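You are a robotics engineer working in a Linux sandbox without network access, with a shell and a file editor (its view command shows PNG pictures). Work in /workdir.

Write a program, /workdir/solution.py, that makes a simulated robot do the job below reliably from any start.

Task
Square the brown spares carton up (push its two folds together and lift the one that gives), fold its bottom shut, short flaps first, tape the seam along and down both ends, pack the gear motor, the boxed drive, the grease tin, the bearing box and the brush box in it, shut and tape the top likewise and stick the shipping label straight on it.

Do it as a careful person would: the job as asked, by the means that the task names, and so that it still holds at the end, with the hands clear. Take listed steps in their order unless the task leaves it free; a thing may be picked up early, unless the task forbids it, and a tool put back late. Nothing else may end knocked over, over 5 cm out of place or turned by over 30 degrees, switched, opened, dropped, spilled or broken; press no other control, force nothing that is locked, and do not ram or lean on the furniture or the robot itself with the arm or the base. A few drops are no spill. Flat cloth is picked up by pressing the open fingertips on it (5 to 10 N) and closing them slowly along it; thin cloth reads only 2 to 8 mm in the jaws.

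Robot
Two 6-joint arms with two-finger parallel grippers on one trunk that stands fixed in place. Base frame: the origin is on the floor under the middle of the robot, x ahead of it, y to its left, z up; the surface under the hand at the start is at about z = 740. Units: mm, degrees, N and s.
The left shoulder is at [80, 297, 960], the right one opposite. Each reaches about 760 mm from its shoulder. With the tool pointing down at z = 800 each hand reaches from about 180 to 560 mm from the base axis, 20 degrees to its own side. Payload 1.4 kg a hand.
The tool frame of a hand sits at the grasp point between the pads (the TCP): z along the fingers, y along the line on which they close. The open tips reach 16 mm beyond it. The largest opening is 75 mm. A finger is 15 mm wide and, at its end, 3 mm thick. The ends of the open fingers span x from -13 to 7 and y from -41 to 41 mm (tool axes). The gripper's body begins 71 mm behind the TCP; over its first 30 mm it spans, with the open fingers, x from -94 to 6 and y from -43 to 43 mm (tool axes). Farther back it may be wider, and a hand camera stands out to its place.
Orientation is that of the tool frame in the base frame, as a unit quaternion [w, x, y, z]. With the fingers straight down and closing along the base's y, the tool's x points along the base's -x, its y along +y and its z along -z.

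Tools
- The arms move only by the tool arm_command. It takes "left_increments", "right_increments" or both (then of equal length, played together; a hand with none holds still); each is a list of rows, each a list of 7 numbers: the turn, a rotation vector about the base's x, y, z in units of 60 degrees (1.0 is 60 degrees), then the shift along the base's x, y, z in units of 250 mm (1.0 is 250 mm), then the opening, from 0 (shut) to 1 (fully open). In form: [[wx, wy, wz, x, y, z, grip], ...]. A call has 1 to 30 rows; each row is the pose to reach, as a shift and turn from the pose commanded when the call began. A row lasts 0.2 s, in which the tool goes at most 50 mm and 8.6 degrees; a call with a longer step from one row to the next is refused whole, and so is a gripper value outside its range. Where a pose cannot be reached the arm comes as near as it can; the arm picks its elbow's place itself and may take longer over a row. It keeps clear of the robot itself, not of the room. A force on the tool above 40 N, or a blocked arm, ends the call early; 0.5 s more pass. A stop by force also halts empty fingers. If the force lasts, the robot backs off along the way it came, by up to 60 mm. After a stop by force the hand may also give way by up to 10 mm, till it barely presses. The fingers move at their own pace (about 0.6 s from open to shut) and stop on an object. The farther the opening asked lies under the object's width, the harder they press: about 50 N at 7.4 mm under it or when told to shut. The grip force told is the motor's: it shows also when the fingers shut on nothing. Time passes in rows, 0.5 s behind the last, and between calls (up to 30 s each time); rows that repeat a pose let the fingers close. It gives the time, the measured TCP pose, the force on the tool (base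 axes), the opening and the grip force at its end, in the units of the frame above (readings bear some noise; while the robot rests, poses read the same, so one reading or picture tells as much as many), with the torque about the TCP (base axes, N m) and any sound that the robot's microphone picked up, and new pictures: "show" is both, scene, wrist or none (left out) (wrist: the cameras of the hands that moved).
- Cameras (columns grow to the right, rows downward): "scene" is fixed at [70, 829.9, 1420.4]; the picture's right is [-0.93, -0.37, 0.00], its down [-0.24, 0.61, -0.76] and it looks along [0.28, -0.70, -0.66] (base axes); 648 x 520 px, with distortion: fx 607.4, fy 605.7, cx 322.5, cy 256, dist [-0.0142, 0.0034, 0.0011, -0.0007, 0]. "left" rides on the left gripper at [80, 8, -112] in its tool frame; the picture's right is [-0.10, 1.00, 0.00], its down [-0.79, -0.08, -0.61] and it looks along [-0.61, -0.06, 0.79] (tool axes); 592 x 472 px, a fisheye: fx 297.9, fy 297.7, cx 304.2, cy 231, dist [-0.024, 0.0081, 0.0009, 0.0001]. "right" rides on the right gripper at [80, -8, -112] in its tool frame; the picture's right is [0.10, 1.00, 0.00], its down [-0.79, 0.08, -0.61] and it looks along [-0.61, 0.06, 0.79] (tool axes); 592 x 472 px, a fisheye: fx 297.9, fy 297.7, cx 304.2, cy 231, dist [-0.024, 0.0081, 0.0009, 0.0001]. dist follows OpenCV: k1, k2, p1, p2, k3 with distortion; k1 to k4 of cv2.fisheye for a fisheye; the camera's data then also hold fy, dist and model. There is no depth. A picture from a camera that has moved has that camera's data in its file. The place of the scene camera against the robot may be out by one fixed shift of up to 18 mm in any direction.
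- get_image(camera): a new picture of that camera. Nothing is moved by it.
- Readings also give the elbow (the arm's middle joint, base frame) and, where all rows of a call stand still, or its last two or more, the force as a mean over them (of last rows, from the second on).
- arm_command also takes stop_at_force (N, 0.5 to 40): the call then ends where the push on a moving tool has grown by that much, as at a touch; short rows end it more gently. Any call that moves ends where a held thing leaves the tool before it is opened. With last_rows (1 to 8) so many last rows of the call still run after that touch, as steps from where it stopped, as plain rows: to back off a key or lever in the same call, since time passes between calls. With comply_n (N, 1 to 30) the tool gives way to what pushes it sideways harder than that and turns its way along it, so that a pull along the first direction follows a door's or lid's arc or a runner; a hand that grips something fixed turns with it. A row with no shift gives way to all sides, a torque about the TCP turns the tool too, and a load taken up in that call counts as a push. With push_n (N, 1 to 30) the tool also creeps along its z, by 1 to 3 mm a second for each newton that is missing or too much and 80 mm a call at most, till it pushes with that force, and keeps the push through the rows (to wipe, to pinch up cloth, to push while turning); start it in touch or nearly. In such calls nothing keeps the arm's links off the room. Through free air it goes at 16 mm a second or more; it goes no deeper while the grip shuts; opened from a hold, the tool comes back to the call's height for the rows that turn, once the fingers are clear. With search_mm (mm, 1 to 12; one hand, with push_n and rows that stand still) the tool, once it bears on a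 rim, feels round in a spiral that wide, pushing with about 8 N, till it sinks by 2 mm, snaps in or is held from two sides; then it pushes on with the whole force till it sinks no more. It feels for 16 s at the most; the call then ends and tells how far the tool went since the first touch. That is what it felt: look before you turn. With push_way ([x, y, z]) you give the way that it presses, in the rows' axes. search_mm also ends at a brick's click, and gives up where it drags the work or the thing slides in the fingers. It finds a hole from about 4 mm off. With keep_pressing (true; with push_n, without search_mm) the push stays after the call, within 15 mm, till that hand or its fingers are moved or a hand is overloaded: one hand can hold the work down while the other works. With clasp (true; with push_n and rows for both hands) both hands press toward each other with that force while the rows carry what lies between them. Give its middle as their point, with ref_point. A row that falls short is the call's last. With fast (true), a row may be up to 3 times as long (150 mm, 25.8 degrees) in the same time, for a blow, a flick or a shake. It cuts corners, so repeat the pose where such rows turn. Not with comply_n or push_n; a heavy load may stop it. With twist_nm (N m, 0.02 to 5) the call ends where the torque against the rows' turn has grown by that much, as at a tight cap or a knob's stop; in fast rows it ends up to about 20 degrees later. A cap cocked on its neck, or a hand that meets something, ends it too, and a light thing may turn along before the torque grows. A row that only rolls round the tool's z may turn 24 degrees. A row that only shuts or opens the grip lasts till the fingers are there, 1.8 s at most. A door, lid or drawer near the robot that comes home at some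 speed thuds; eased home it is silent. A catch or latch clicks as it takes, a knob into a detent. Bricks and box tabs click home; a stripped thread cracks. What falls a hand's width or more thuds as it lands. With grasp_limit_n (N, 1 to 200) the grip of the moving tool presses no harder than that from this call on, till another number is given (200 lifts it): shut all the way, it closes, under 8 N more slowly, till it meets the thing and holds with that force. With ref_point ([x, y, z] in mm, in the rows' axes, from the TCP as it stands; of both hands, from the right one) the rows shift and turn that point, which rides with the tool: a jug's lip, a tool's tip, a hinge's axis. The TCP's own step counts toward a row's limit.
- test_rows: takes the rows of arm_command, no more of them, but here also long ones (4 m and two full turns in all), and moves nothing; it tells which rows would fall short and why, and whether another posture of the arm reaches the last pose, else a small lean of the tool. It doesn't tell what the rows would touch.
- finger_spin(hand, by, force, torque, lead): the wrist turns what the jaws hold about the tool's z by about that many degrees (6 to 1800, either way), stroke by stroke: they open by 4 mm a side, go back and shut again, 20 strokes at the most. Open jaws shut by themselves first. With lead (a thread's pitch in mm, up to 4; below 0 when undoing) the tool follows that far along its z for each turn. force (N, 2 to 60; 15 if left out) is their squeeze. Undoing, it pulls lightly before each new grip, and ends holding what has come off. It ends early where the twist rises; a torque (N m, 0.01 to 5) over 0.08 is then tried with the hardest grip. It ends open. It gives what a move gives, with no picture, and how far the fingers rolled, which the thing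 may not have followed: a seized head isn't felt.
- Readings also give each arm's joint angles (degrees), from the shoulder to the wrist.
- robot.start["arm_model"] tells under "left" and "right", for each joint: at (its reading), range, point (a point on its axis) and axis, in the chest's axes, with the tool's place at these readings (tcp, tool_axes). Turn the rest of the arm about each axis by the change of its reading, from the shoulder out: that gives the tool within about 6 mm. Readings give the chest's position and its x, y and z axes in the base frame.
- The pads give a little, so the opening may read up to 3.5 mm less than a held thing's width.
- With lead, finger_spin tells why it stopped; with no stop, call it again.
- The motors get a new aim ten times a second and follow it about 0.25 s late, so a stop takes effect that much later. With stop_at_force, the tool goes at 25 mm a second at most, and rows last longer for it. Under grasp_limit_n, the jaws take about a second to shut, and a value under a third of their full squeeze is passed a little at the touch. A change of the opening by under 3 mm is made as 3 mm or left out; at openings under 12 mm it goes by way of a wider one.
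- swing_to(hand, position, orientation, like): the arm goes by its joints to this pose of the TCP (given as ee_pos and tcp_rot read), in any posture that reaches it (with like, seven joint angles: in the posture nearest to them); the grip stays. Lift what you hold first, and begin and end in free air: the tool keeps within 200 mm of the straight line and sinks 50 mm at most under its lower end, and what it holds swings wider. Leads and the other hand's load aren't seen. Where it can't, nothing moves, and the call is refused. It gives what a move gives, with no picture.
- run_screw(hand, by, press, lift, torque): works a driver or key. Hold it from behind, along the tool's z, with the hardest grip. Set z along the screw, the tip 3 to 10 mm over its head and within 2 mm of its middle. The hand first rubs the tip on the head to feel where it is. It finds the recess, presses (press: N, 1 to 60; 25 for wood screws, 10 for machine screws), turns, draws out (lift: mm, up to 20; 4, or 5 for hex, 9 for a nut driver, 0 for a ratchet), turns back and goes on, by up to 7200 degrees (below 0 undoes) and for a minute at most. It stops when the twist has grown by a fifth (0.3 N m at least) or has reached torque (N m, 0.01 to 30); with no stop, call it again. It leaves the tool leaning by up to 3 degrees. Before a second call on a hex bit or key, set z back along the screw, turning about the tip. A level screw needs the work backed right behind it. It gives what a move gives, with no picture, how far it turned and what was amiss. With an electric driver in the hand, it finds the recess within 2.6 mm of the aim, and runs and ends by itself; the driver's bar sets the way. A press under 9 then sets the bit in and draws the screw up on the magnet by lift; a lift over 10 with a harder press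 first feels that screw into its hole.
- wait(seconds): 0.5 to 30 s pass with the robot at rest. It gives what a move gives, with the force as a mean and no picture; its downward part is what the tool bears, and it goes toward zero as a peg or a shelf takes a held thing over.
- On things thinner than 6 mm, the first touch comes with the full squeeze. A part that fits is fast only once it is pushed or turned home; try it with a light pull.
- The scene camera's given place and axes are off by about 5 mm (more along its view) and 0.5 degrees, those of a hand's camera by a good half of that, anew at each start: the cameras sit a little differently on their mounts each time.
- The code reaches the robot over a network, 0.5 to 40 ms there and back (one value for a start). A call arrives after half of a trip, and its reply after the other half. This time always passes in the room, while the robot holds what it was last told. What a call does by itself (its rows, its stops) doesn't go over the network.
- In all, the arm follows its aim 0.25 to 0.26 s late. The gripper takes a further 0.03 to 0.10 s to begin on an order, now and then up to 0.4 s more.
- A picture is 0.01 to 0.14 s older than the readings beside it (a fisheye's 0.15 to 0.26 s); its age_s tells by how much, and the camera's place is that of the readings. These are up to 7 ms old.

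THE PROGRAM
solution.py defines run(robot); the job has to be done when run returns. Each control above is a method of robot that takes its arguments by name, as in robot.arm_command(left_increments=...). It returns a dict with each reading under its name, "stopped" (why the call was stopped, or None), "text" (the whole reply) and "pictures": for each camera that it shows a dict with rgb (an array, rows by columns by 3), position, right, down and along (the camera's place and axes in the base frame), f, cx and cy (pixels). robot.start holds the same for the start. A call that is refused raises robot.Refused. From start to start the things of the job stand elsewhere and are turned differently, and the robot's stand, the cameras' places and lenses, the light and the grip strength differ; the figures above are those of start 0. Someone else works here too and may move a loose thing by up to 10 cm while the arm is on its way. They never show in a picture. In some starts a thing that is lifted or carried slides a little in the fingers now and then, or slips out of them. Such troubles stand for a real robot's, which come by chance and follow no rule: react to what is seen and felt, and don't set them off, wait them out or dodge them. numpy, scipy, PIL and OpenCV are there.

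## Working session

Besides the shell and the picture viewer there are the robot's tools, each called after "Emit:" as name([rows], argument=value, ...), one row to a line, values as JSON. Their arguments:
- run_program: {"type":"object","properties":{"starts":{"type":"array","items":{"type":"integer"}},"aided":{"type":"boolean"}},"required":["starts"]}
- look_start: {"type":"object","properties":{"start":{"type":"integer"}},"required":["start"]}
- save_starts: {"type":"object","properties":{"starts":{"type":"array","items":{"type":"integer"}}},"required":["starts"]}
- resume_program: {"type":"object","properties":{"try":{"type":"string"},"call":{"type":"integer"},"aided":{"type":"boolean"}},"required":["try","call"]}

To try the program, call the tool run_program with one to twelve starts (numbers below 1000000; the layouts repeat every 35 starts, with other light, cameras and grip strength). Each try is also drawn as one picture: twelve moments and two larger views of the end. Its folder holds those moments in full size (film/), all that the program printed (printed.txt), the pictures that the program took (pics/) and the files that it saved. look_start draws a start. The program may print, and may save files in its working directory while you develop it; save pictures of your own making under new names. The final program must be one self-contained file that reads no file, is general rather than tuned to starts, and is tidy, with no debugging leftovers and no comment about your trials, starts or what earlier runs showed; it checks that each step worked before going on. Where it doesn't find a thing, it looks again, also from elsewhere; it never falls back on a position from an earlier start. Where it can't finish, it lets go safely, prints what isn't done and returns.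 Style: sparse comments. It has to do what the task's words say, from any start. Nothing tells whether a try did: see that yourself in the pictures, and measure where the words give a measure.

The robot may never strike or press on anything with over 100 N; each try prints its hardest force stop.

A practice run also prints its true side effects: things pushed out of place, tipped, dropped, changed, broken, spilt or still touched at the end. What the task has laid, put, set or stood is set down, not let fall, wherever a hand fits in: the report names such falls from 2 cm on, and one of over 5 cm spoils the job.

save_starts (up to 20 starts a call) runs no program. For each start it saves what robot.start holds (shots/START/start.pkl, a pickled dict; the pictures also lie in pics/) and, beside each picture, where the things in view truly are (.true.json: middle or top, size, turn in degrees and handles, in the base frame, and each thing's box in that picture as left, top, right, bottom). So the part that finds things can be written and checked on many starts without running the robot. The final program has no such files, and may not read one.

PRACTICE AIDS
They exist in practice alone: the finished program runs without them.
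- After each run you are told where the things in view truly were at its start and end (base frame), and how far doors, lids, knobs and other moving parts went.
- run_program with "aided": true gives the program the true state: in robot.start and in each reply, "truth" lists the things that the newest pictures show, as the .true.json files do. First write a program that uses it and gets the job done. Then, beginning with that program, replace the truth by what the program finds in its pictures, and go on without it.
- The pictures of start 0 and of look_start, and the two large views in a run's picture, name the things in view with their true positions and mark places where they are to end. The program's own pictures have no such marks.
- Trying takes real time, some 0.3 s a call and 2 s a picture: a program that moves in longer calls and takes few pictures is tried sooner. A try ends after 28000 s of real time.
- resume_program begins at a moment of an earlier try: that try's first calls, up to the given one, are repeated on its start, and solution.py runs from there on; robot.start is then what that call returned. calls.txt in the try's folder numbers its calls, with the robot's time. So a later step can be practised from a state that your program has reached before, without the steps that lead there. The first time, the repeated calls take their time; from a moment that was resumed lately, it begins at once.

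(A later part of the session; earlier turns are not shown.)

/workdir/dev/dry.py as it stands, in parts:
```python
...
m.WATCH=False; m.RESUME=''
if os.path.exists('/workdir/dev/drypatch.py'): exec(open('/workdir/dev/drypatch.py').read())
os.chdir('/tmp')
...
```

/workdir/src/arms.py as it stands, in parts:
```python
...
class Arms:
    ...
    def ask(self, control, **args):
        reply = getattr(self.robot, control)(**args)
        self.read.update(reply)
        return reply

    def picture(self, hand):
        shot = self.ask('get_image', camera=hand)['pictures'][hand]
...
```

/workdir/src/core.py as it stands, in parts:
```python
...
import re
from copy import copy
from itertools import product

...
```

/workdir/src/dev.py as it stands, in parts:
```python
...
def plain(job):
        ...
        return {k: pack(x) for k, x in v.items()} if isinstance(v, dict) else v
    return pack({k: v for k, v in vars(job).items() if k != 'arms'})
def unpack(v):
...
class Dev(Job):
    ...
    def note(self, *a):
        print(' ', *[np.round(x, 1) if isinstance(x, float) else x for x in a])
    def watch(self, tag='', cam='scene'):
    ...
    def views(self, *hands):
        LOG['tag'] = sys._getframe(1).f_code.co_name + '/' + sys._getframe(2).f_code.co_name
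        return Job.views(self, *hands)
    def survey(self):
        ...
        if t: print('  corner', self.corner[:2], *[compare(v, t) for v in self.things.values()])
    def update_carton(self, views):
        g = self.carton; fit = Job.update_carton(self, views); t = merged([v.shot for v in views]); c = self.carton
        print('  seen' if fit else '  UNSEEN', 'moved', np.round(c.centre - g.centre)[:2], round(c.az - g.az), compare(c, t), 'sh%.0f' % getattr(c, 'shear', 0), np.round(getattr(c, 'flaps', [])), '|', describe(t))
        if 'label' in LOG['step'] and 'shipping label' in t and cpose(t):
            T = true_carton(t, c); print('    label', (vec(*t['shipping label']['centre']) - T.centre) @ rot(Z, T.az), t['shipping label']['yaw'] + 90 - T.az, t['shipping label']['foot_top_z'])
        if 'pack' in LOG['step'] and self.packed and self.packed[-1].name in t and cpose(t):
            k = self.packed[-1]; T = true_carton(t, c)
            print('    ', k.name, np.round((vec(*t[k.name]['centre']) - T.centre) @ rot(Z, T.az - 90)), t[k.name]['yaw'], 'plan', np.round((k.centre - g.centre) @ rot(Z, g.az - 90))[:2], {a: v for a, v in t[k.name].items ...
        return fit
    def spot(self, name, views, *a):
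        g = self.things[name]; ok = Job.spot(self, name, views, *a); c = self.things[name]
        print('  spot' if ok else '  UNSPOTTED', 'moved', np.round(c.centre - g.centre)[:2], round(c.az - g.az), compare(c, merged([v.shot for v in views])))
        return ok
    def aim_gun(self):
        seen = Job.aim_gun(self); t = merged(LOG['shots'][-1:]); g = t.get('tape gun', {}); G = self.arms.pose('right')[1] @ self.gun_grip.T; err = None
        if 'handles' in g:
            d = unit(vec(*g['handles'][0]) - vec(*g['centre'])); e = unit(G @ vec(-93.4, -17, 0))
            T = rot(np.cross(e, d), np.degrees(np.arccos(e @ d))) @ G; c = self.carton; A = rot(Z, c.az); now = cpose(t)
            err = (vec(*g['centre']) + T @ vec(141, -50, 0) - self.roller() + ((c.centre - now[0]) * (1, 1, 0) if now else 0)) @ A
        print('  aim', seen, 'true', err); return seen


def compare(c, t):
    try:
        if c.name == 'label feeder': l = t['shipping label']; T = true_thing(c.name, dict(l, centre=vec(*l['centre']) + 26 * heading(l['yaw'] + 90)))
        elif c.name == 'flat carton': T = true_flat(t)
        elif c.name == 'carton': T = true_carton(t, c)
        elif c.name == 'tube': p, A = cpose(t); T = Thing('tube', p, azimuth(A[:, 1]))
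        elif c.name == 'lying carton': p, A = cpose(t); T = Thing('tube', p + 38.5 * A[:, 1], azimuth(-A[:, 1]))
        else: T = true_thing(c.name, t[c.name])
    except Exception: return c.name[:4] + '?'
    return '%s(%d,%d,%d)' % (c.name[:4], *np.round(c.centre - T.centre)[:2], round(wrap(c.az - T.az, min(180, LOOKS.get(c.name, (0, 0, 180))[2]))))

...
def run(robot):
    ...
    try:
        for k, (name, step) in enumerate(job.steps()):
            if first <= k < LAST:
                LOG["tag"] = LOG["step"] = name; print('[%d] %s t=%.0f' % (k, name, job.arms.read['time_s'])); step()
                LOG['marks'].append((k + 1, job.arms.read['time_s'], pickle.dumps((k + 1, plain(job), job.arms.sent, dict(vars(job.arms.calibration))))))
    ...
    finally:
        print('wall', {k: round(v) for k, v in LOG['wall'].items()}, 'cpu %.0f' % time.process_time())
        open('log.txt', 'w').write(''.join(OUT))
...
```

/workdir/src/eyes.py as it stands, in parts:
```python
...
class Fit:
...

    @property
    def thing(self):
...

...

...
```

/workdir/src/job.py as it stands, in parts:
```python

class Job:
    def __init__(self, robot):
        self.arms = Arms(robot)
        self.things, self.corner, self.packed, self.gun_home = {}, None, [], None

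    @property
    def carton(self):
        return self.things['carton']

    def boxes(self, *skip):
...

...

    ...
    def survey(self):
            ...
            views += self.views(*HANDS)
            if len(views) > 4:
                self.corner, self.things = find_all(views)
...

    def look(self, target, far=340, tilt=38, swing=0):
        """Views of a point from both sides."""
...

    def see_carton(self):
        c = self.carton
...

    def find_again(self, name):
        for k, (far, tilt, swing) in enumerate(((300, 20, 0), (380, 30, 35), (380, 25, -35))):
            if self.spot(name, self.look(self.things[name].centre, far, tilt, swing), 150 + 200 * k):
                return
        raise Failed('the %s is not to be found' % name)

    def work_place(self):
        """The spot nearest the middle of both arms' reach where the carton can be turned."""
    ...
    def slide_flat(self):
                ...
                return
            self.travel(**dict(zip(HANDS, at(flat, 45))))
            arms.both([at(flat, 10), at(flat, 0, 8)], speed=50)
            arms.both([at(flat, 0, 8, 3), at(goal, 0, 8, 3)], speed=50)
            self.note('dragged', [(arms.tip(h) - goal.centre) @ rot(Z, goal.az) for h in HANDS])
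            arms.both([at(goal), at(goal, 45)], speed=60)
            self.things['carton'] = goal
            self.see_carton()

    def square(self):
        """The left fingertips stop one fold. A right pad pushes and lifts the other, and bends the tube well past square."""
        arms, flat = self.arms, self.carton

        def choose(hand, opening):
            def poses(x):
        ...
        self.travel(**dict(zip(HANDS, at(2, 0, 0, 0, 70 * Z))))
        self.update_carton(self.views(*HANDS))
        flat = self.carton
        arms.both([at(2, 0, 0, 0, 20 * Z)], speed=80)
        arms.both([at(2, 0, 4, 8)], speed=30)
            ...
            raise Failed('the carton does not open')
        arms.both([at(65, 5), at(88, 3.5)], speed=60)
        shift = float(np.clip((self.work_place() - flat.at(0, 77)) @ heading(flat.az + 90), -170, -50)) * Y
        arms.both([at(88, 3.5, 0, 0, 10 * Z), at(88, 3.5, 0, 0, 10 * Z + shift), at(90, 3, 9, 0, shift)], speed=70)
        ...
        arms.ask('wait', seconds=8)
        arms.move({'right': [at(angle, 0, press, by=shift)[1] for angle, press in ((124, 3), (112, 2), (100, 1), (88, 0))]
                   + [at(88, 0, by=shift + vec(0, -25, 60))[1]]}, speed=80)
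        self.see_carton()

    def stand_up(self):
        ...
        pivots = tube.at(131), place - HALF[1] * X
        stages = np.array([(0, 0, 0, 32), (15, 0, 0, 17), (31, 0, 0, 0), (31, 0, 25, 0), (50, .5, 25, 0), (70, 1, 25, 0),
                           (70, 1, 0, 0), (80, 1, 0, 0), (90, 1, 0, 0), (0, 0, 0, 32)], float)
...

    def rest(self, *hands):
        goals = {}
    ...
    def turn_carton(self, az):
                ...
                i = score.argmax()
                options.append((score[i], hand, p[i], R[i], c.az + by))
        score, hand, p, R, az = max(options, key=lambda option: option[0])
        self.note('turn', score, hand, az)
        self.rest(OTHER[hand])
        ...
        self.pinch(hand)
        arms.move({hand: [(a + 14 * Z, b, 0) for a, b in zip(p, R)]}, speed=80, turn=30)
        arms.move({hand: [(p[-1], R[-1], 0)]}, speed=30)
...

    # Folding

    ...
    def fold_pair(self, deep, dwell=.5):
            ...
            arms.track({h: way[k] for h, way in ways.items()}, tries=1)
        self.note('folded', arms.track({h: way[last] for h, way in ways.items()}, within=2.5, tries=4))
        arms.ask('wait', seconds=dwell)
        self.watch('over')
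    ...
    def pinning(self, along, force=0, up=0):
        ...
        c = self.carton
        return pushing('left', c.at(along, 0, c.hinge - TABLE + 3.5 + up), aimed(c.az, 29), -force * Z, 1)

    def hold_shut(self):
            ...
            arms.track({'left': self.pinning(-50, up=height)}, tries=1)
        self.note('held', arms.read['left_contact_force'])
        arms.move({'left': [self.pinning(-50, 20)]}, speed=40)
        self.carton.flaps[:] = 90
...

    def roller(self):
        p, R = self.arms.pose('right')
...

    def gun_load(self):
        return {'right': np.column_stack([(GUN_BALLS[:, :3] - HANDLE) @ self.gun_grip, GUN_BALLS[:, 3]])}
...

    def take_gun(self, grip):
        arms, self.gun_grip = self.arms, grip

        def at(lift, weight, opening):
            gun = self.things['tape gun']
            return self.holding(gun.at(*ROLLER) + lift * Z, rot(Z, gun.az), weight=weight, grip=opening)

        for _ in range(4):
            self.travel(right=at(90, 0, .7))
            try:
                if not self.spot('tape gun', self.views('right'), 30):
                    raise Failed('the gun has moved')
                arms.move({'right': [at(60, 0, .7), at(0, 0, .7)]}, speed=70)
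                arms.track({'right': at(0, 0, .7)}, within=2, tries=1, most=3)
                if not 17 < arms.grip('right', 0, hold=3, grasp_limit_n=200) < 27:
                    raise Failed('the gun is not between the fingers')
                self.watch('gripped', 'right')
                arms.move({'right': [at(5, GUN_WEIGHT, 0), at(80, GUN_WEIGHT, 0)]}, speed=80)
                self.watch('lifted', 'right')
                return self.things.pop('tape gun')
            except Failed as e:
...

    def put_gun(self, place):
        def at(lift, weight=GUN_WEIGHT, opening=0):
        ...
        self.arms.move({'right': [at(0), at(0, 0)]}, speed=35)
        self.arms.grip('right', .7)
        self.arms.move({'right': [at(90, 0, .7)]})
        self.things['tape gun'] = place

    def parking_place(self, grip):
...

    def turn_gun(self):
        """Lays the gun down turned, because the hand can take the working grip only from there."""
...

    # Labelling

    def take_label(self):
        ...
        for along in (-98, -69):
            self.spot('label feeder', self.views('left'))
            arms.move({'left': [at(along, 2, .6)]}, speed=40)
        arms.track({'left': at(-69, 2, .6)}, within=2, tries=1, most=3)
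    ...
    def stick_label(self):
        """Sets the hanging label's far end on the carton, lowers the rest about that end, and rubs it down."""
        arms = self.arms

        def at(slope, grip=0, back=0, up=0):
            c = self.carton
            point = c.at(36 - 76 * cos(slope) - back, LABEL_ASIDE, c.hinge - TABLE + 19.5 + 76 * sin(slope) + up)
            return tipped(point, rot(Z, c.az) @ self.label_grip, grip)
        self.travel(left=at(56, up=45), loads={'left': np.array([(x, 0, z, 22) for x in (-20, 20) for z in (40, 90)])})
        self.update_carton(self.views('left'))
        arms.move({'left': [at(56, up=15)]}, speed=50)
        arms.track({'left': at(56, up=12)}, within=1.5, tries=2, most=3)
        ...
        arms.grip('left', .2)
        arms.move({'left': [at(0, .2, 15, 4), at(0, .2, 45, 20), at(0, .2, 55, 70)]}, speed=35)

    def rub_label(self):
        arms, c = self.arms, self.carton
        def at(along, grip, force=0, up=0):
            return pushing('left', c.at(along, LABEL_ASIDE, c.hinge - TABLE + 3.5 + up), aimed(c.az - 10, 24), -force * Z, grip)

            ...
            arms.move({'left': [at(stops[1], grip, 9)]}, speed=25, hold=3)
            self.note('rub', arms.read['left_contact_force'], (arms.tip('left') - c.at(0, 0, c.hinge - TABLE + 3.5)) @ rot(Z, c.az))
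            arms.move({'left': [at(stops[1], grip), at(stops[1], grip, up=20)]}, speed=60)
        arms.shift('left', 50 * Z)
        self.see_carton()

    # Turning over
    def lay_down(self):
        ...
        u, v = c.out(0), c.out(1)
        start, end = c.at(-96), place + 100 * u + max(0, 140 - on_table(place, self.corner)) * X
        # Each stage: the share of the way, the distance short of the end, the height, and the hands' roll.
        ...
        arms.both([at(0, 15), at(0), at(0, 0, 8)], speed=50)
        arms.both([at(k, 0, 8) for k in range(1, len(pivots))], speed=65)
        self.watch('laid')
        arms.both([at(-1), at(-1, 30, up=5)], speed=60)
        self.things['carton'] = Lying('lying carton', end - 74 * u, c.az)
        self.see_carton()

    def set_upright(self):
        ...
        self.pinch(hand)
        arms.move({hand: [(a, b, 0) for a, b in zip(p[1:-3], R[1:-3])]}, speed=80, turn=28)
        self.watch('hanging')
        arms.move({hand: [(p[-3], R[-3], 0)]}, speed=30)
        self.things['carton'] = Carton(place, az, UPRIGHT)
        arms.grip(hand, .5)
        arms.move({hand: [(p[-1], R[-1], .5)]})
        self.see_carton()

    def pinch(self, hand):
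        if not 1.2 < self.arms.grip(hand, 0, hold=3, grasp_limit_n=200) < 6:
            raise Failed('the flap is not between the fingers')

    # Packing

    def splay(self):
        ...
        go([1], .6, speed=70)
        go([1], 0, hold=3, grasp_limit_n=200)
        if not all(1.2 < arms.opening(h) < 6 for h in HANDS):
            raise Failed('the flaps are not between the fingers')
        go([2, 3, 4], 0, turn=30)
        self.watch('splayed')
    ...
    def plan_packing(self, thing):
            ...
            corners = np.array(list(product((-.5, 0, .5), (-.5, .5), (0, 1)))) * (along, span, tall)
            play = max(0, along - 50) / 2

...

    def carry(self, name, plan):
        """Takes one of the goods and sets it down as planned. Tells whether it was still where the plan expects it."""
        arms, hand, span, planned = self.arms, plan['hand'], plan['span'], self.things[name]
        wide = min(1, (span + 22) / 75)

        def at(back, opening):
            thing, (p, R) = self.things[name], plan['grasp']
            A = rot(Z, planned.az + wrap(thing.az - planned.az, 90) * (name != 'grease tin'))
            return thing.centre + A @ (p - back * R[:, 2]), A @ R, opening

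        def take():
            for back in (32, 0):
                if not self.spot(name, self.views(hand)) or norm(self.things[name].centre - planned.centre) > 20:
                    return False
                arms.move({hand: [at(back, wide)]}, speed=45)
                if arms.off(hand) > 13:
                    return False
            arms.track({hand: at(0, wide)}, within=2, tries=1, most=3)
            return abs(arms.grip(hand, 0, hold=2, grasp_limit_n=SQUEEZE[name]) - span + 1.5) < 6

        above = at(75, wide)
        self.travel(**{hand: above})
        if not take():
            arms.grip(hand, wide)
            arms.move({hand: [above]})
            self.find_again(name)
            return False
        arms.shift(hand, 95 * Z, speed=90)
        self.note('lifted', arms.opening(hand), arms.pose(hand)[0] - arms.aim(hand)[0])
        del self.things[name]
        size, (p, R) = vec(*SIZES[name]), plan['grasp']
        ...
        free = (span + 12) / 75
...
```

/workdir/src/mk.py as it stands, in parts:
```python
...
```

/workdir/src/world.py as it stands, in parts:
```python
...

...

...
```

```bash
cd /workdir/src; cat > ../dev/sub.py <<'E'
def sub(f,*pairs):
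    f='/workdir/src/'+f; s=open(f).read()
    for a,b in pairs:
        assert s.count(a)==1,(f,s.count(a),a)
        s=s.replace(a,b)
    open(f,'w').write(s)
def span(f,start,end,new):
    f='/workdir/src/'+f; s=open(f).read(); assert s.count(start)==1,(s.count(start),start)
    a=s.index(start); b=s.index(end,a) if end else len(s)
    open(f,'w').write(s[:a]+new+s[b:])
E
python3 - <<'E'
exec(open('/workdir/dev/sub.py').read())
sub('core.py',("from copy import copy\n","from contextlib import suppress\nfrom copy import copy\nfrom functools import partial\n"))
sub('arms.py',("""        reply = getattr(self.robot, control)(**args)
""","""        try:
            reply = getattr(self.robot, control)(**args)
        except self.robot.Refused as refusal:
            raise Failed(str(refusal)) from refusal
"""))
sub('world.py',('''and 90 degrees is shut."""
''','''and 90 degrees is shut."""
    taped = labelled = False
'''),('''    def crease(self, k):''','''    def lid(self, u=0, v=0, up=0):
        """A place on the shut flaps."""
        return self.at(u, v, self.hinge - TABLE + 3.5 + up)

    def crease(self, k):'''))
open('/workdir/src/eyes.py','a').write('''

def is_taped(views, carton):
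    """Whether the seam is of a warmer colour than the flaps beside it, over all its length."""
    points = carton.lid(np.linspace(-100, 100, 9)[:, None], vec(-8, 0, 8, -60, -45, 45, 60))
    tones = [view.sample(view.tones[..., 1], points) for view in views]
    warmer = np.max([np.median(tone[:, :3], 1) - np.median(tone[:, 3:], 1) for tone in tones], 0)
    return carton.flaps[1::2].min() > 65 and warmer.min() > .15


def is_labelled(views, carton):
    points = carton.lid(*np.meshgrid(np.arange(-116, 117, 4), np.arange(-82, 83, 4)))
    return max(view.sample(view.colours['white'], points).sum() for view in views) * 16 > .35 * LABEL[0] * LABEL[1]
''')
span('job.py','class Job:','    @property','''class Job:
    def __init__(self, robot):
        self.arms = Arms(robot)
        self.things, self.corner, self.packed = {}, None, []
        self.gun_home = self.gun_grip = self.first_grip = self.label_grip = None
        self.guesses = []  # how else the carton may lie, should the move that is under way fail
        self.load = None  # the hand that holds a loose thing, the thing as it lay, and a way to put it back

''')
span('job.py','''            if len(views) > 4:''','    def look(','''            flat = len(views) > 4 and find(views, 'flat carton', [], 1)
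            if flat:
                self.corner, self.things = find_all(flat)
                if len(self.things) == len(LOOKS):
                    return self.arms.calibration.learn(flat)
        found, self.things = [thing.name for thing in self.things.values()], {}
        raise Failed('not found: ' + ', '.join(name for name in LOOKS if name not in found))

''')
span('job.py','    def update_carton(','    def find_again(','''    def update_carton(self, views):
        fits = [fit for guess in [self.carton] + self.guesses if (fit := fit_carton(views, guess, self.others('carton')))]
        if not fits:
            return False
        fit = max(fits, key=lambda fit: fit.support()[0])
        self.things['carton'], self.guesses = fit.thing, []
        if fit.support()[1] > .75:
            self.arms.calibration.learn(fit)
        fit.settled()
        return True

    def see_carton(self):
        c = self.carton
        target = c.lid() if c.name == 'carton' else c.at(-35, 0, .7 * SIZES[c.name][2])
        for far, tilt, swing in ((400 if c.name == 'lying carton' else 340, 38, 0), (430, 28, 25), (400, 45, -20)):
            views = self.look(target, far, tilt, swing)
            if self.update_carton(views):
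                c = self.carton
                if c.name == 'carton' and (c.taped or is_taped(views, c)):
                    c.taped, c.labelled, c.flaps[:] = True, is_labelled(views, c), 90
                return
        raise Failed('the carton is not as it should be')

    def spot(self, name, views, within=130):
        """Brings the place of a loose thing up to date. Tells whether it was seen."""
        old = self.things[name]
        fit = find(views, name, self.others(name), norm(GRID - old.centre) < within, old)
        if fit:
            self.things[name] = Thing(name, fit.thing.centre, old.az + wrap(fit.thing.az - old.az, LOOKS[name][2]))
        return bool(fit)

''')
span('job.py','    def find_again(','    def work_place','''    def find_again(self, name):
        return any(self.spot(name, self.look(self.things[name].centre, *view), within)
                   for within, *view in ((150, 300, 20, 0), (350, 380, 30, 35), (550, 380, 25, -35)))

''')
sub('job.py',("""            self.travel(**dict(zip(HANDS, at(flat, 45))))
""","""            self.travel(**dict(zip(HANDS, at(flat, 45))))
            self.confirm_carton(25)
"""),
("""        self.update_carton(self.views(*HANDS))
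        flat = self.carton
""","""        flat = self.confirm_carton(25)
"""),
("""    def see_carton(self):""","""    def confirm_carton(self, within, hands=HANDS):
        \"\"\"A last look from where the hands are.\"\"\"
        before = self.carton
        self.update_carton(self.views(*hands))
        if norm(self.carton.centre - before.centre) > within:
            raise Failed('the carton has moved')
        return self.carton

    def see_carton(self):"""),
("""        arms, flat = self.arms, self.carton

        def choose""","""        self.slide_flat()
        arms, flat = self.arms, self.carton

        def choose"""),
("""        arms.both([at(65, 5), at(88, 3.5)], speed=60)
""","""        self.guesses = [flat, Lying('tube', flat.at(0, 77), flat.az)]
        arms.both([at(65, 5), at(88, 3.5)], speed=60)
"""),
("""        arms.move({'right': [at(angle, 0, press, by=shift)[1] for angle, press in ((124, 3), (112, 2), (100, 1), (88, 0))]
                   + [at(88, 0, by=shift + vec(0, -25, 60))[1]]}, speed=80)
""","""        arms.move({'right': [at(angle, 0, press, by=shift)[1] for angle, press in ((124, 3), (112, 2), (100, 1), (88, 0))]
                   + [at(88, 0, by=shift + vec(0, -25, 60))[1]]}, speed=80)
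        self.guesses = []
"""),
("""            self.things['carton'] = goal
""","""            self.things['carton'] = goal
"""))
span('job.py','''        stages = np.array([(0, 0, 0, 32), (15''','    def rest(','''        # Each stage: the tube's tilt, the share of the way, the lift, the flap's bend, and how far the fingers are over its edge.
        tilt, share, lift, bend, depth = np.array([(0, 0, 0, 32, -32), (0, 0, 0, 32, 18), (15, 0, 0, 17, 18), (31, 0, 0, 0, 18), (31, 0, 25, 0, 18),
                                                   (50, .5, 25, 0, 18), (70, 1, 25, 0, 18), (70, 1, 0, 0, 18), (80, 1, 0, 0, 18), (90, 1, 0, 0, 18),
                                                   (90, 1, 0, 0, -28)], float).T[..., None]

        def poses(x, s):
            A = rot(Z, tube.az * (1 - share[:, 0])) @ rot(Y, tilt[:, 0])
            F = A @ rot(Y, bend[:, 0])
            aside = s * (x[:, 1:] + (18 - depth.T) * sin(x[:, :1]))
            p = pivots[0] + share * (pivots[1] - pivots[0]) + lift * Z + apply(A, vec(-262, aside, 165))
            return p + depth * F[..., 0], F @ rot(Z, -s * x[:, :1]) @ frame(X, s * Y)

        options = {h: self.best(h, partial(poses, s=SIDE[h]), (0, -25), (60, 60), 60, ['carton'], lambda x: np.abs(x - (30, 0)) @ (.1, .15)) for h in HANDS}
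        hand = max(HANDS, key=lambda h: options[h][1] - .1 * options[h][0][1])
        self.note('stand', options)
        way = list(zip(*(a[0] for a in poses(options[hand][0][None], SIDE[hand]))))
        self.rest(OTHER[hand])
        self.travel(**{hand: (*way[0], .8)})
        arms.move({hand: [(*way[1], .8), (*way[1], .5), (*way[2], .35), (*way[3], .2)]}, speed=70)
        self.pinch(hand)
        self.guesses = [Carton(place, 90, STANDING)]
        arms.move({hand: [(*pose, 0) for pose in way[4:7]]}, speed=80)
        arms.move({hand: [(*pose, 0) for pose in way[7:10]]}, speed=50)
        self.release(hand, way[10], self.guesses[0])

    def pinch(self, *hands):
        self.arms.move({h: [(*self.arms.aim(h)[:2], 0)] for h in hands}, hold=3, grasp_limit_n=200)
        if not all(1.2 < self.arms.opening(h) < 6 for h in hands):
            raise Failed('no flap between the fingers at %.1f mm' % self.arms.opening(hands[0]))

    def release(self, hand, away, carton):
        \"\"\"Lets go of the carton where it has been set down, and looks at it.\"\"\"
        self.things['carton'], self.guesses = carton, []
        self.arms.grip(hand, .5)
        self.arms.move({hand: [(*away, .5)]})
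        self.see_carton()

''')
span('job.py','''        arms.move({hand: [(a + 14 * Z, b, 0) for a, b in zip(p, R)]}''','    # Folding','''        self.guesses = [Carton(c.centre + f * (place - c.centre), wrap(c.az + f * by - 45, 180) + 45, c.hinge, c.flaps) for f in (.33, .67, 1)]
        arms.move({hand: [(a + 14 * Z, b, 0) for a, b in zip(p, R)]}, speed=80, turn=30)
        arms.move({hand: [(p[-1], R[-1], 0)]}, speed=30)
        self.release(hand, (p[-1] + 50 * Z, R[-1]), self.guesses[-1])

''')
sub('job.py',("p[i], R[i], c.az + by))","p[i], R[i], by))"),("score, hand, p, R, az = max(options","score, hand, p, R, by = max(options"),("self.note('turn', score, hand, az)","self.note('turn', score, hand, by)"),
("""        self.note('folded', arms.track({h: way[last] for h, way in ways.items()}, within=2.5, tries=4))
""","""        arms.track({h: way[last] for h, way in ways.items()}, within=2.5, tries=4)
"""),
("c.at(along, 0, c.hinge - TABLE + 3.5 + up), aimed(c.az, 29)","c.lid(along, 0, up), aimed(c.az, 29)"),
("""        self.note('held', arms.read['left_contact_force'])
""",""),
("""    def pinch(self, hand):
        if not 1.2 < self.arms.grip(hand, 0, hold=3, grasp_limit_n=200) < 6:
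            raise Failed('the flap is not between the fingers')

""",""),
("""        go([1], 0, hold=3, grasp_limit_n=200)
        if not all(1.2 < arms.opening(h) < 6 for h in HANDS):
            raise Failed('the flaps are not between the fingers')
""","""        self.pinch(*HANDS)
"""),
("place + 100 * u + max(0, 140","place + 135 * u + max(0, 140"),
("""        arms.both([at(k, 0, 8) for k in range(1, len(pivots))], speed=65)
""","""        self.guesses = [Lying('lying carton', end - back * u, c.az) for back in (74, 170)]
        arms.both([at(k, 0, 8) for k in range(1, len(pivots))], speed=65)
"""),
("""        self.things['carton'] = Lying('lying carton', end - 74 * u, c.az)
""","""        self.things['carton'], self.guesses = self.guesses[0], [c]
"""),
("""        arms.move({hand: [(a, b, 0) for a, b in zip(p[1:-3], R[1:-3])]}""","""        self.guesses = [Lying(c.name, centres[3], c.az + .45 * (az - c.az)), Carton(centres[4], c.az + .7 * (az - c.az), UPRIGHT), Carton(place, az, UPRIGHT)]
        arms.move({hand: [(a, b, 0) for a, b in zip(p[1:-3], R[1:-3])]}"""),
("""        self.things['carton'] = Carton(place, az, UPRIGHT)
        arms.grip(hand, .5)
        arms.move({hand: [(p[-1], R[-1], .5)]})
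        self.see_carton()
""","""        self.release(hand, (p[-1], R[-1]), self.guesses[-1])
"""),
("play = max(0, along - 50) / 2","play = max(0, along - 50) / 2.5"))
span('job.py','    def roller(self):','    def gun_load','')
span('job.py','    def take_gun(','    def put_gun','''    def take_gun(self, grip):
        arms, self.gun_grip = self.arms, grip

        def at(lift, weight, opening):
            gun = self.things['tape gun']
            return self.holding(gun.at(*ROLLER) + lift * Z, rot(Z, gun.az), weight=weight, grip=opening)

        self.travel(right=at(90, 0, .7))
        self.confirm('tape gun', 'right', 30)
        arms.move({'right': [at(60, 0, .7), at(0, 0, .7)]}, speed=70)
        arms.track({'right': at(0, 0, .7)}, within=2, tries=1, most=3)
        if not 17 < arms.grip('right', 0, hold=3, grasp_limit_n=200) < 27:
            raise Failed('the gun is not between the fingers')
        self.watch('gripped', 'right')
        way, gun = [at(5, GUN_WEIGHT, 0), at(80, GUN_WEIGHT, 0)], self.things.pop('tape gun')
        self.gun_home, self.load = self.gun_home or gun, ('right', gun, partial(self.put_gun, gun))
        arms.move({'right': way}, speed=80)
        return gun

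''')
sub('job.py',("""        self.arms.grip('right', .7)
        self.arms.move({'right': [at(90, 0, .7)]})
        self.things['tape gun'] = place
""","""        self.things['tape gun'], self.load = place, None
        self.arms.grip('right', .7)
        self.arms.move({'right': [at(90, 0, .7)]})
        self.confirm('tape gun', 'right', 40)
"""),
("""    def find_again(self, name):""","""    def confirm(self, name, hand, within):
        before = self.things[name]
        if not self.spot(name, self.views(hand)) or norm(self.things[name].centre - before.centre) > within:
            raise Failed('the %s has moved' % name)

    def find_again(self, name):"""))
span('job.py','    def turn_gun(','    # Labelling','''    def gun_ready(self):
        gun = self.things['tape gun']
        R = rot(Z, gun.az + vec(0, 0)) @ WORKING_GRIP
        return ease('right', gun.at(*HANDLE) + vec(0, 0, (0, 90)), R, hand_balls(52), TRUNK + self.boxes('tape gun')).min() > 2

    def turn_gun(self):
        """Lays the gun down turned, because the hand can take the working grip only from there."""
        grip = self.carrying_grip()
        place = self.parking_place(grip)
        self.first_grip = grip if self.first_grip is None else self.first_grip
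        self.take_gun(grip)
        self.put_gun(place)

    def roller_miss(self, roller):
        """Where the left camera sees the roller, less where it is thought to be; in the carton's axes."""
        c, (view,) = self.carton, self.views('left')
        fit = Fit([view], c, (4, 4, 1.5, .5, .5, .5, .5, .5), others=self.others('carton')).refine((15, 10, 7) + FINE)
        miss = tape_end(fit.settled()[0], fit.thing.lid(*roller), rot(Z, fit.thing.az))
        if miss is None:
            raise Failed('the roller is not to be seen')
        return miss

    def tape(self):
        """Tapes up the far end, along the seam and down the near end, where tipping the gun cuts the tape."""
        if not self.gun_ready():
            self.turn_gun()
        place = self.take_gun(WORKING_GRIP)
        self.hold_shut()
        arms, c = self.arms, self.carton
        A, wall = rot(Z, c.az), HALF[0] + ROLLER_RADIUS
        miss = np.zeros(3)  # how far the roller is off its place in the hand, in the gun's axes

        def at(along, up, tilt, push=0, press=0):
            G = A @ rot(-Y, tilt) @ np.column_stack([-Z, X, -Y])
            return self.holding(c.lid(along, 0, up) - G @ miss, G, A @ vec(push, 0, -press))

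        def roller():
            p, R = arms.pose('right')
            return (p + R @ WORKING_GRIP.T @ (ROLLER - HANDLE + miss) - c.lid()) @ A

        def go(*stages, speed=35, **how):
            arms.move({'right': [at(*stage) for stage in stages]}, speed=speed, **how)
            self.note(np.array(stages[-1]), roller(), miss)

        def correct(by):
            miss[:] += WORKING_GRIP @ arms.pose('right')[1].T @ A @ by

        def feel(axis, distance):
            correct((distance - roller() @ axis) * axis)

        self.travel(right=at(140, 40, 0), loads=self.gun_load())
        correct(self.roller_miss(roller()))
        go((160, 10, 0), (160, -40, 0), speed=80)
        go((wall, -40, 0, -6))
        feel(X, wall)
        go((wall, -40, 0, -8), hold=2)
        self.watch('wall')
        go((wall, 0, 0, -6), (wall + 2, 32, 0), (104, 30, 5), (102, 13, 8, 0, 7))
        feel(Z, 13)
        self.watch('top')
        arms.move({'left': [self.pinning(-85, 14)], 'right': [at(60, 13, 10, 0, 7)]}, speed=35)
        correct(self.roller_miss(roller()) * Y)
        go((20, 13, 12, 0, 7))
        (held, R), lean, pin = arms.pose('left'), aimed(c.az - 45, 45), c.lid(25, 35)
        arms.move({'left': [(held + 25 * Z, R, 1)]}, speed=60)
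        arms.move({'left': [(held + 35 * Z + 150 * A[:, 1], R, 0), tipped(c.lid(40, 150, 40), lean)]})
        go((-40, 13, 35, 0, 7), (-85, 13, 48, 0, 7))
        feel(Z, 13)
        arms.move({'left': [tipped(pin + 20 * Z, lean), tipped(pin, lean), pushing('left', pin, lean, -20 * Z)]}, speed=70)
        self.watch('pinned')
        go((-120, 13, 48, 0, 6))
        for beyond in (-158, -170, -182):
            go((beyond, 13 if beyond == -158 else 0, 48), (beyond, -18, 48))
            if roller()[2] < -8:
                break
        go((-wall, -18, 48, 5))
        feel(X, -wall)
        go((-wall, -47, 48, 6))
        go((-wall, -43, 26, 6), turn=15, hold=1)
        self.watch('cut')
        go((-165, -40, 30), (-175, 0, 40), (-160, 45, 40), speed=60)
        arms.move({'left': [tipped(pin + 20 * Z, lean), tipped(pin + 80 * Z + 100 * A[:, 1], lean)]})
        self.put_gun(place)
        self.see_carton()

    def gun_is_home(self):
        gun = self.things['tape gun']
        return norm(gun.centre - self.gun_home.centre) < 28 and abs(wrap(gun.az - self.gun_home.az)) < 15

    def return_gun(self):
        self.rest('left')
        self.take_gun(WORKING_GRIP if self.first_grip is None else self.first_grip)
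        self.put_gun(self.gun_home)

''')
sub('job.py',("c.at(36 - 76 * cos(slope) - back, LABEL_ASIDE, c.hinge - TABLE + 19.5 + 76 * sin(slope) + up)","c.lid(36 - 76 * cos(slope) - back, LABEL_ASIDE, 16 + 76 * sin(slope) + up)"),
("c.at(along, LABEL_ASIDE, c.hinge - TABLE + 3.5 + up)","c.lid(along, LABEL_ASIDE, up)"),
("""            self.note('rub', arms.read['left_contact_force'], (arms.tip('left') - c.at(0, 0, c.hinge - TABLE + 3.5)) @ rot(Z, c.az))
""",""),
("""            self.spot('label feeder', self.views('left'))
""","""            self.confirm('label feeder', 'left', 25)
"""),
("""        self.update_carton(self.views('left'))
""","""        self.update_carton(self.views('left'))
"""),
("""        arms.move({'left': [at(0, .2, 15, 4), at(0, .2, 45, 20), at(0, .2, 55, 70)]}, speed=35)
""","""        arms.move({'left': [at(0, .2, 15, 4), at(0, .2, 45, 20), at(0, .2, 55, 70)]}, speed=35)
        self.see_carton()
"""),
('''lowers the rest about that end, and rubs it down."""
        arms = self.arms
''','''and lowers the rest about that end."""
        self.take_label()
        arms = self.arms
'''),
("""        arms.shift('left', 50 * Z)
        self.see_carton()
""","""        arms.shift('left', 50 * Z)
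"""))
span('job.py','    def carry(',None,'''    def carry(self, name, plan):
        """Takes one of the goods and sets it down as planned."""
        arms, hand, planned, (p, R) = self.arms, plan['hand'], self.things[name], plan['grasp']
        wide, size = min(1, (plan['span'] + 22) / 75), vec(*SIZES[name])
        balls = np.column_stack([(vec((-.3, .3), 0, .5) * size - p) @ R, [size[1] * .6] * 2])

        def at(back):
            thing = self.things[name]
            A = rot(Z, planned.az + wrap(thing.az - planned.az, 90) * (name != 'grease tin'))
            return thing.centre + A @ (p - back * R[:, 2]), A @ R

        def put(way, place):
            self.travel(loads={hand: balls}, **{hand: (*way[-1], 0)})
            arms.move({hand: [(*pose, 0) for pose in way[-2:0:-1]]}, speed=80)
            arms.move({hand: [(*way[0], 0)]}, speed=35)
            self.note('down', arms.pose(hand)[0] - arms.aim(hand)[0])
            self.things[name], self.load, free = place, None, min(1, (arms.opening(hand) + 13) / 75)
            arms.grip(hand, free)
            arms.move({hand: [(*pose, free) for pose in way[1:]]}, speed=90)

        self.rest(OTHER[hand])
        self.travel(**{hand: (*at(75), wide)})
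        for back in (32, 0):
            self.confirm(name, hand, 20)
            arms.move({hand: [(*at(back), wide)]}, speed=45)
            if arms.off(hand) > 13:
                raise Failed('the fingers have met the %s' % name)
        arms.track({hand: (*at(0), wide)}, within=2, tries=1, most=3)
        if not 15 < arms.grip(hand, 0, hold=2, grasp_limit_n=SQUEEZE[name]) < plan['span'] + 6:
            raise Failed('the %s is not between the fingers' % name)
        lift = [(at(0)[0] + up * Z, at(0)[1]) for up in (0, 30, 95)]
        thing = self.things.pop(name)
        self.load = hand, thing, partial(put, lift, thing)
        arms.move({hand: [(*lift[-1], 0)]}, speed=90)
        self.note('lifted', arms.opening(hand), arms.pose(hand)[0] - arms.aim(hand)[0])
        put(plan['way'], plan['place'])

    def pack(self, name):
        plan = self.plan_packing(self.things[name])
        self.note('plan', plan['hand'], plan['value'], plan['rooms'], plan['x'])
        if plan['rooms'][0] < 8 and plan['rooms'].min() < 3:
            self.carry(name, self.plan_relay(self.things[name]))
            plan = self.plan_packing(self.things[name])
            self.note('plan', plan['hand'], plan['value'], plan['rooms'], plan['x'])
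        self.carry(name, plan)
        self.packed.append(self.things.pop(name))
        self.see_carton()

    # The course of the job

    def let_go(self):
        """Draws the hands back from whatever they are at, and puts back what one of them still holds."""
        arms, (holder, thing, put_back) = self.arms, self.load or (None, None, None)
        if holder and arms.opening(holder) < 12:
            self.things[thing.name], self.load, holder = Thing(thing.name, arms.tip(holder), thing.az), None, None
        for hand in HANDS:
            (p, R), grip = arms.pose(hand), 0 if hand == holder else min(1, (arms.opening(hand) + 20) / 75)
            up = max(50, self.carton.lid(up=110)[2] - p[2]) if hand == holder and self.carton.name == 'carton' else 50
            with suppress(Failed):
                arms.move({hand: [(p, R, grip)]}, hold=2)
                arms.move({hand: [(p - 50 * R[:, 2], R, grip), (p - 50 * R[:, 2] + up * Z, R, grip)]}, speed=60)
        if holder:
            with suppress(Failed):
                put_back()
            if self.load and arms.opening(holder) < 12:
                self.let_go()

    def look_again(self, name):
        if self.things:
            self.see_carton()
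        if name in self.things and not self.find_again(name):
            c, thing = self.carton, self.things[name]
            if name not in GOODS or gaps(thing.centre, 0, [block(c.centre, c.az, 2 * HALF + Z)]) > 40:
                raise Failed('the %s is not to be found' % name)
            self.packed.append(self.things.pop(name))  # it has left the fingers over the carton

    def attempt(self, action, done=None, name=None):
        """Does a step until it is seen to be done. `name` is the loose thing that it needs."""
        trouble = 'it does not take effect'
        for _ in range(6):
            if done and done():
                return
            try:
                action()
                if not done:
                    return
            except Failed as failure:
                trouble = failure
                self.note('AGAIN', failure)
                self.let_go()
                self.look_again(name)
        if not (done and done()):
            raise Failed(trouble)

    def turning(self, az):
        def done():
            return abs(wrap(self.carton.az - az, 180)) < 8 and norm(self.carton.centre - self.work_place()) < 25

        return 'turn the carton', partial(self.turn_carton, az), done

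    def closing(self, end, az):
        def flaps(k):
            return self.carton.flaps[k::2]

        return [('fold the short %s flaps' % end, self.fold_short, lambda: flaps(0).min() > 72),
                self.turning(az),
                ('make the gun ready', self.turn_gun, self.gun_ready, 'tape gun'),
                ('start a long %s flap' % end, self.start_long_flap, lambda: flaps(1).max() > 15),
                ('fold the long %s flaps' % end, self.fold_long, lambda: flaps(1).min() > 33),
                ('tape the ' + end, self.tape, lambda: self.carton.taped, 'tape gun')]

    def steps(self):
        def upright():
            return self.carton.name == 'carton' and self.carton.hinge == UPRIGHT

        return [('look round', self.survey),
                ('square the carton', self.square, lambda: self.carton.name == 'tube'),
                ('stand the carton up', self.stand_up, lambda: self.carton.name == 'carton'),
                *self.closing('bottom', -20),
                ('lay the carton down', self.lay_down, lambda: self.carton.name == 'lying carton'),
                ('set the carton upright', self.set_upright, upright),
                self.turning(90),
                ('spread the short flaps', self.splay, lambda: self.carton.flaps[::2].max() < -22),
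                *[('pack the ' + name, partial(self.pack, name), lambda name=name: name not in self.things, name) for name in GOODS],
                *self.closing('top', -25),
                ('stick the label on', self.stick_label, lambda: self.carton.labelled, 'label feeder'),
                ('rub the label down', self.rub_label),
                ('put the gun back', self.return_gun, self.gun_is_home, 'tape gun'),
                ('clear the hands', partial(self.rest, *HANDS))]
''')
sub('dev.py',("if k != 'arms'})","if k not in ('arms', 'load')})"),
("""        for k, (name, step) in enumerate(job.steps()):""","""        for k, (name, *step) in enumerate(job.steps()):"""),("job.arms.read['time_s'])); step()","job.arms.read['time_s'])); job.attempt(*step)"),
("""        print(' ', *[np.round(x, 1) if isinstance(x, float) else x for x in a])""","""        if a and isinstance(a[0], str) and a[0] == 'AGAIN':
            import traceback; e = a[1]; print('AGAIN t=%.0f' % self.arms.read['time_s'], LOG['step'], str(e)[:110], [f.name + ':%d' % f.lineno for f in traceback.extract_tb(e.__traceback__)][1:4], loud=True)
            LOG['again'] = LOG.get('again', 0) + 1
            if LOG['again'] > PATIENCE: raise Failed('out of patience')
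            return
        print(' ', *[np.round(x, 1) if isinstance(x, float) else x for x in a])"""),
("def aim_gun(self):\n        seen = Job.aim_gun(self)","def roller_miss(self, roller):\n        seen = Job.roller_miss(self, roller)"),
("- self.roller() +","- c.lid(*roller) +"),
("""        return Job.views(self, *hands)""","""        if SETTLE and LOG['tag'].startswith(('look', 'confirm')):
            a = self.arms.ask('get_image', camera=hands[0])['pictures'][hands[0]]; self.arms.ask('wait', seconds=.5); v = Job.views(self, *hands); b = v[0].shot
            g = [np.float32(cv2.cvtColor(s['rgb'], cv2.COLOR_RGB2GRAY))[:330] for s in (a, b)]; print('  settle', np.round(cv2.phaseCorrelate(*g)[0], 1), end=';'); return v
        return Job.views(self, *hands)"""),
("'sh%.0f' % getattr(c, 'shear', 0), np.round(getattr(c, 'flaps', [])), '|', describe(t))","'sh%.0f' % getattr(c, 'shear', 0), np.round(getattr(c, 'flaps', [])), '|', describe(t))"),
("""        print('wall',""","""        print('offsets', *job.arms.calibration.offsets)
        print('wall',"""))
s=open('/workdir/src/mk.py').read()
s=s.replace("WATCH=%r\\n'%(res,last,'-w' in a)","WATCH=%r\\nSETTLE=%r\\nPATIENCE=%d\\n'%(res,last,'-w' in a,'-s' in a,int(a[a.index('-p')+1]) if '-p' in a else 4)")
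open('/workdir/src/mk.py','w').write(s)
E
cat ../dev/drypatch.py; cat ../dev/dryall.sh; ./mk.py; python3 -m pyflakes ../solution.py 2>&1 | head
```

```text
D.views=lambda j,*h:[None]*len(h)
D.spot=lambda j,*a:True
D.update_carton=lambda j,v:True
D.aim_gun=lambda j:m.vec(0,0,0)
def _survey(j):
    t=m.merged([j.arms.robot.s]); f=m.true_flat(t) if any(k.endswith('wall') for k in t) else None
    if f is None or 'carton' in t: c=t['carton']; az=c['yaw']+90; f=m.Thing('flat carton',m.vec(*c['centre'])-80*m.heading(az+90),az)
    j.things={k:m.true_thing(k,t[k]) for k in m.GOODS+('tape gun','label feeder') if k in t}; j.things['carton']=f
    n=j.arms.robot.n; C=json.load(open('/workdir/data/corners.json'))
    j.corner=m.vec(*C.get(str(n),(f.at(0,80)[0]-170,f.at(0,80)[1]-800)),740)
    j.arms.travel({h:(m.vec(290,290*m.SIDE[h],1040),m.aimed(-15*m.SIDE[h],25),0) for h in m.HANDS},[])
D.survey=_survey
_grip=m.DevArms.grip
def grip(a,hand,g,**k):
    import inspect
    v=_grip(a,hand,g,**k); f=inspect.stack()[1]
    return 22 if f.function=='take_gun' else f.frame.f_locals['span'] if f.function=='take' else v
m.DevArms.grip=grip
#!/bin/bash
# dryall.sh [starts]: dry runs on two cores into /tmp/dry/N.txt
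mkdir -p /tmp/dry; cd /workdir
echo ${@:-$(seq 0 34)} | tr ' ' '\n' | xargs -P2 -I{} sh -c 'python3 dev/dry.py {} > /tmp/dry/{}.txt 2>&1'
python3.13: No module named pyflakes
```

```bash
cd /workdir/src; python3 - <<'E'
exec(open('/workdir/dev/sub.py').read())
span('job.py','''        fits = [fit for guess in''','''        self.things['carton'], self.guesses = fit.thing, []''','''        fits = []
        for guess in [self.carton] + self.guesses[::-1]:
            fits += filter(None, [fit_carton(views, guess, self.others('carton'))])
            if fits and fits[-1].support()[1] > .8:
                break
        if not fits:
            return False
        fit = max(fits, key=lambda fit: fit.support()[0])
''')
s=open('/workdir/dev/drypatch.py').read()
s=s.replace("D.aim_gun=lambda j:m.vec(0,0,0)","D.roller_miss=lambda j,r:m.vec(0,0,0)\nm.is_taped=lambda v,c:m.LOG['step'].startswith('tape')\nm.is_labelled=lambda v,c:'label' in m.LOG['step']\nm.SETTLE=False\ndef _upd(j,v): j.guesses=[]; return True\nD.update_carton=_upd")
s=s.replace("f.frame.f_locals['span'] if f.function=='take'","f.frame.f_locals['plan']['span'] if f.function=='carry'")
open('/workdir/dev/drypatch.py','w').write(s)
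E
./mk.py; cd ..; time dev/dryall.sh 0 7; cat /tmp/dry/0.txt /tmp/dry/7.txt | grep -v "^  \[\|^  held" | cut -c1-180
```

```text
== start 0
[0] look round t=0
[1] square the carton t=1
  slide [321.2  62.6  -0.    7.8   8.1   8.   -5.3] -5.8 from [322.6   9.7] 12.0
  dragged [array([ 45.6, 149.8,  -1. ]), array([  26.5, -130.3,   -5.8])]
  square [ 8. -5.] 22.7 [ 8. -5.] 20.5
  opened 8 344.3 11.5
[2] stand the carton up t=50
  stand {'left': (array([38.1, -0. ]), np.float64(5.848156929016113)), 'right': (array([38.2,  0. ]), np.float64(5.839046478271484))}
[3] fold the short bottom flaps t=72
  fork [29.5  0.3  0.3] 12.8
[4] turn the carton t=93
  turn 12.7 left 70.0
[5] make the gun ready t=110
  park [ 384.  -554.6   38. ] 64.8
[6] start a long bottom flap t=126
  start [30.8 13.3] 9.5
  bend [52. 90.] 18.6
[7] fold the long bottom flaps t=155
  fork [15.1 12.3  0.1] 13.0
[8] tape the bottom t=173
[9] lay the carton down t=275
  clasp left [-49.7  32.    4.1] 15.0
  clasp right [-30.   32.    3.9] 26.9
[10] set the carton upright t=292
  upright [(13, 'l', array([69. , -3.8, 50. ])), (0, 'r', array([71.1, 56.4, 48.8]))]
[11] turn the carton t=314
  turn 14.1 left 40.0
[12] spread the short flaps t=331
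  bend [25. -0.] 20.6
  bend [25. -0.] 20.6
[13] pack the gear motor t=347
  plan right -3.0 [ 24.7  29.7  11.2   6.3 960. ] [-5.2  0.  -6.8  2.5  5.5 -0.1 -8.7 -0.1  0.4 32.2 20.1  0. ]
  lifted 2.7 [-0. -0. -0.]
  down [ 0. -0.  0.]
[14] pack the boxed drive t=375
  plan left -3.3 [42.8 21.4 11.1 13.9  6. ] [-21.5   0.   -6.9  -2.8  -7.1  -0.1   9.2  -0.1  -0.1  20.2 -24.4   0. ]
  lifted 2.7 [ 0.  0. -0.]
  down [ 0.  0. -0.]
[15] pack the grease tin t=402
  plan right -6.8 [32.2  8.   8.   8.   5.1] [-14.6  -0.    8.   -3.   -0.9   6.7   5.9   0.3   0.2  18.    8.7   1.8]
  lifted 2.7 [ 0. -0. -0.]
  down [-0. -0.  0.]
[16] pack the bearing box t=428
  plan left -8.9 [ 7.6 18.   7.5 21.6  4.7] [-19.6  -0.1   2.7  -5.1   1.1  10.9  -7.4   0.3  -0.4  34.4  -7.8   4.4]
  lifted 2.7 [-0.  0. -0.]
  down [-0.  0. -0.]
[17] pack the brush box t=455
  plan left -2.5 [16.5 17.3 11.  29.2  5.4] [  9.5  -0.    1.4   1.1   0.9  -3.   -7.6   0.   -0.1   2.  -16.8   0. ]
  lifted 2.7 [0. 0. 0.]
  down [ 0.  0. -0.]
[18] fold the short top flaps t=480
  fork [29.1  0.8  0.6] 12.8
[19] turn the carton t=500
  turn 13.2 left 65.0
[20] make the gun ready t=517
[21] start a long top flap t=517
  start [30.8 13.3] 9.5
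  bend [60. 75.] 11.1
[22] fold the long top flaps t=543
  fork [14.7  8.1  0. ] 13.3
[23] tape the top t=561
[24] stick the label on t=658
  label [46.7  1. ] 15.0
[25] rub the label down t=687
[26] put the gun back t=723
[27] clear the hands t=742
offsets [0. 0. 0. 0. 0. 0. 0. 0. 0.] [0. 0. 0. 0. 0. 0. 0. 0. 0.]
wall {'arm_command': 0, 'wait': 0} cpu 27
  !! REACH ('tape the bottom', 'right') 0 [192.  92. 917.] [ 85.  25. 156. -88. 112. -56.]
  !! REACH ('tape the top', 'right') -2 [180. 108. 838.] [ 87.  41. 149. -90. 115. -42.]
  sim 743 s, cpu 27 s
== start 7
[0] look round t=0
[1] square the carton t=2
  slide [353.6 -50.8   0.    8.   -6.7  12.7  -9.3] -4.1 from [316.8 -62.9] -3.0
  dragged [array([ 54.6, 146.8,  -6.1]), array([  61.6, -129.9,   -0.1])]
  square [ 8. -5.] 19.8 [11.7 -5. ] 15.0
  opened 8 357.7 14.0
[2] stand the carton up t=47
  stand {'left': (array([44.5,  0. ]), np.float64(12.696491510317038)), 'right': (array([40.,  0.]), np.float64(8.226158646806255))}
[3] fold the short bottom flaps t=70
  fork [29.5  0.3  0.3] 12.8
[4] turn the carton t=89
  turn 12.7 left 70.0
[5] make the gun ready t=107
  park [ 430.6 -395.1   61.1] 65.0
[6] start a long bottom flap t=122
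  start [30.8 13.3] 9.5
  bend [52. 90.] 18.6
[7] fold the long bottom flaps t=150
  fork [15.1 12.3  0.1] 13.0
[8] tape the bottom t=169
[9] lay the carton down t=268
  clasp left [-49.8  32.    4. ] 15.1
  clasp right [-30.   32.    3.9] 26.9
[10] set the carton upright t=285
  upright [(13, 'l', array([69.1, -4.1, 49.9])), (0, 'r', array([71.1, 56.4, 48.8]))]
[11] turn the carton t=306
  turn 14.0 left 40.1
[12] spread the short flaps t=323
  bend [25. -0.] 20.6
  bend [25. -0.] 20.6
[13] pack the gear motor t=338
  plan right -3.0 [ 36.8  29.8  11.2   6.3 960. ] [-5.2  0.  -6.8  2.5  5.5 -0.1 -8.7 -0.1  0.4 32.2 20.1  0. ]
  lifted 2.7 [ 0. -0. -0.]
  down [ 0.  0. -0.]
[14] pack the boxed drive t=367
  plan left -3.4 [12.5 23.  11.2 10.5 10.9] [-18.9   0.   -5.9  -0.5  -7.9   1.4   9.7  -0.2  -0.1  12.4 -11.5   0.1]
  lifted 2.7 [0. 0. 0.]
  down [ 0. -0.  0.]
[15] pack the grease tin t=397
  plan right -7.2 [ 6.1 16.2  8.  10.   4.9] [-14.7   0.2   8.   -1.7  -1.    5.4   5.9   0.3   0.2  19.4  15.9   3. ]
  lifted 2.7 [ 0.  0. -0.]
  down [-0.  0. -0.]
[16] pack the bearing box t=422
  plan left -8.4 [16.2 23.4  7.6 23.8  4.9] [-14.1   0.    2.9  -5.5   1.1   6.7  -7.3   0.2  -0.3  33.1 -17.4   5.6]
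  lifted 2.7 [0. 0. 0.]
  down [ 0. -0.  0.]
[17] pack the brush box t=448
  plan left -2.5 [39.7 10.3 11.  30.7  5.1] [-3.7  0.   2.9  4.8  0.7 -1.6 -6.3  0.2  0.1 33.9 11.1  0.4]
  lifted 2.7 [0. 0. 0.]
  down [ 0. -0.  0.]
[18] fold the short top flaps t=473
  fork [29.1  0.8  0.6] 12.8
[19] turn the carton t=493
  turn 13.2 left 65.0
[20] make the gun ready t=510
[21] start a long top flap t=510
  start [30.8 13.3] 9.5
  bend [60. 75.] 11.2
[22] fold the long top flaps t=536
  fork [14.7  8.1  0. ] 13.3
[23] tape the top t=554
[24] stick the label on t=649
  label [48.  1.] 27.5
[25] rub the label down t=677
[26] put the gun back t=713
[27] clear the hands t=731
offsets [0. 0. 0. 0. 0. 0. 0. 0. 0.] [0. 0. 0. 0. 0. 0. 0. 0. 0.]
wall {'arm_command': 0, 'wait': 0} cpu 28
  !! REACH ('tape the bottom', 'right') 0 [192.  92. 917.] [ 85.  25. 156. -88. 112. -56.]
  !! REACH ('tape the top', 'right') -2 [180. 108. 838.] [ 87.  41. 149. -90. 115. -42.]
  sim 733 s, cpu 27 s
real	0m27.886s
user	0m53.600s
sys	0m0.810s
```

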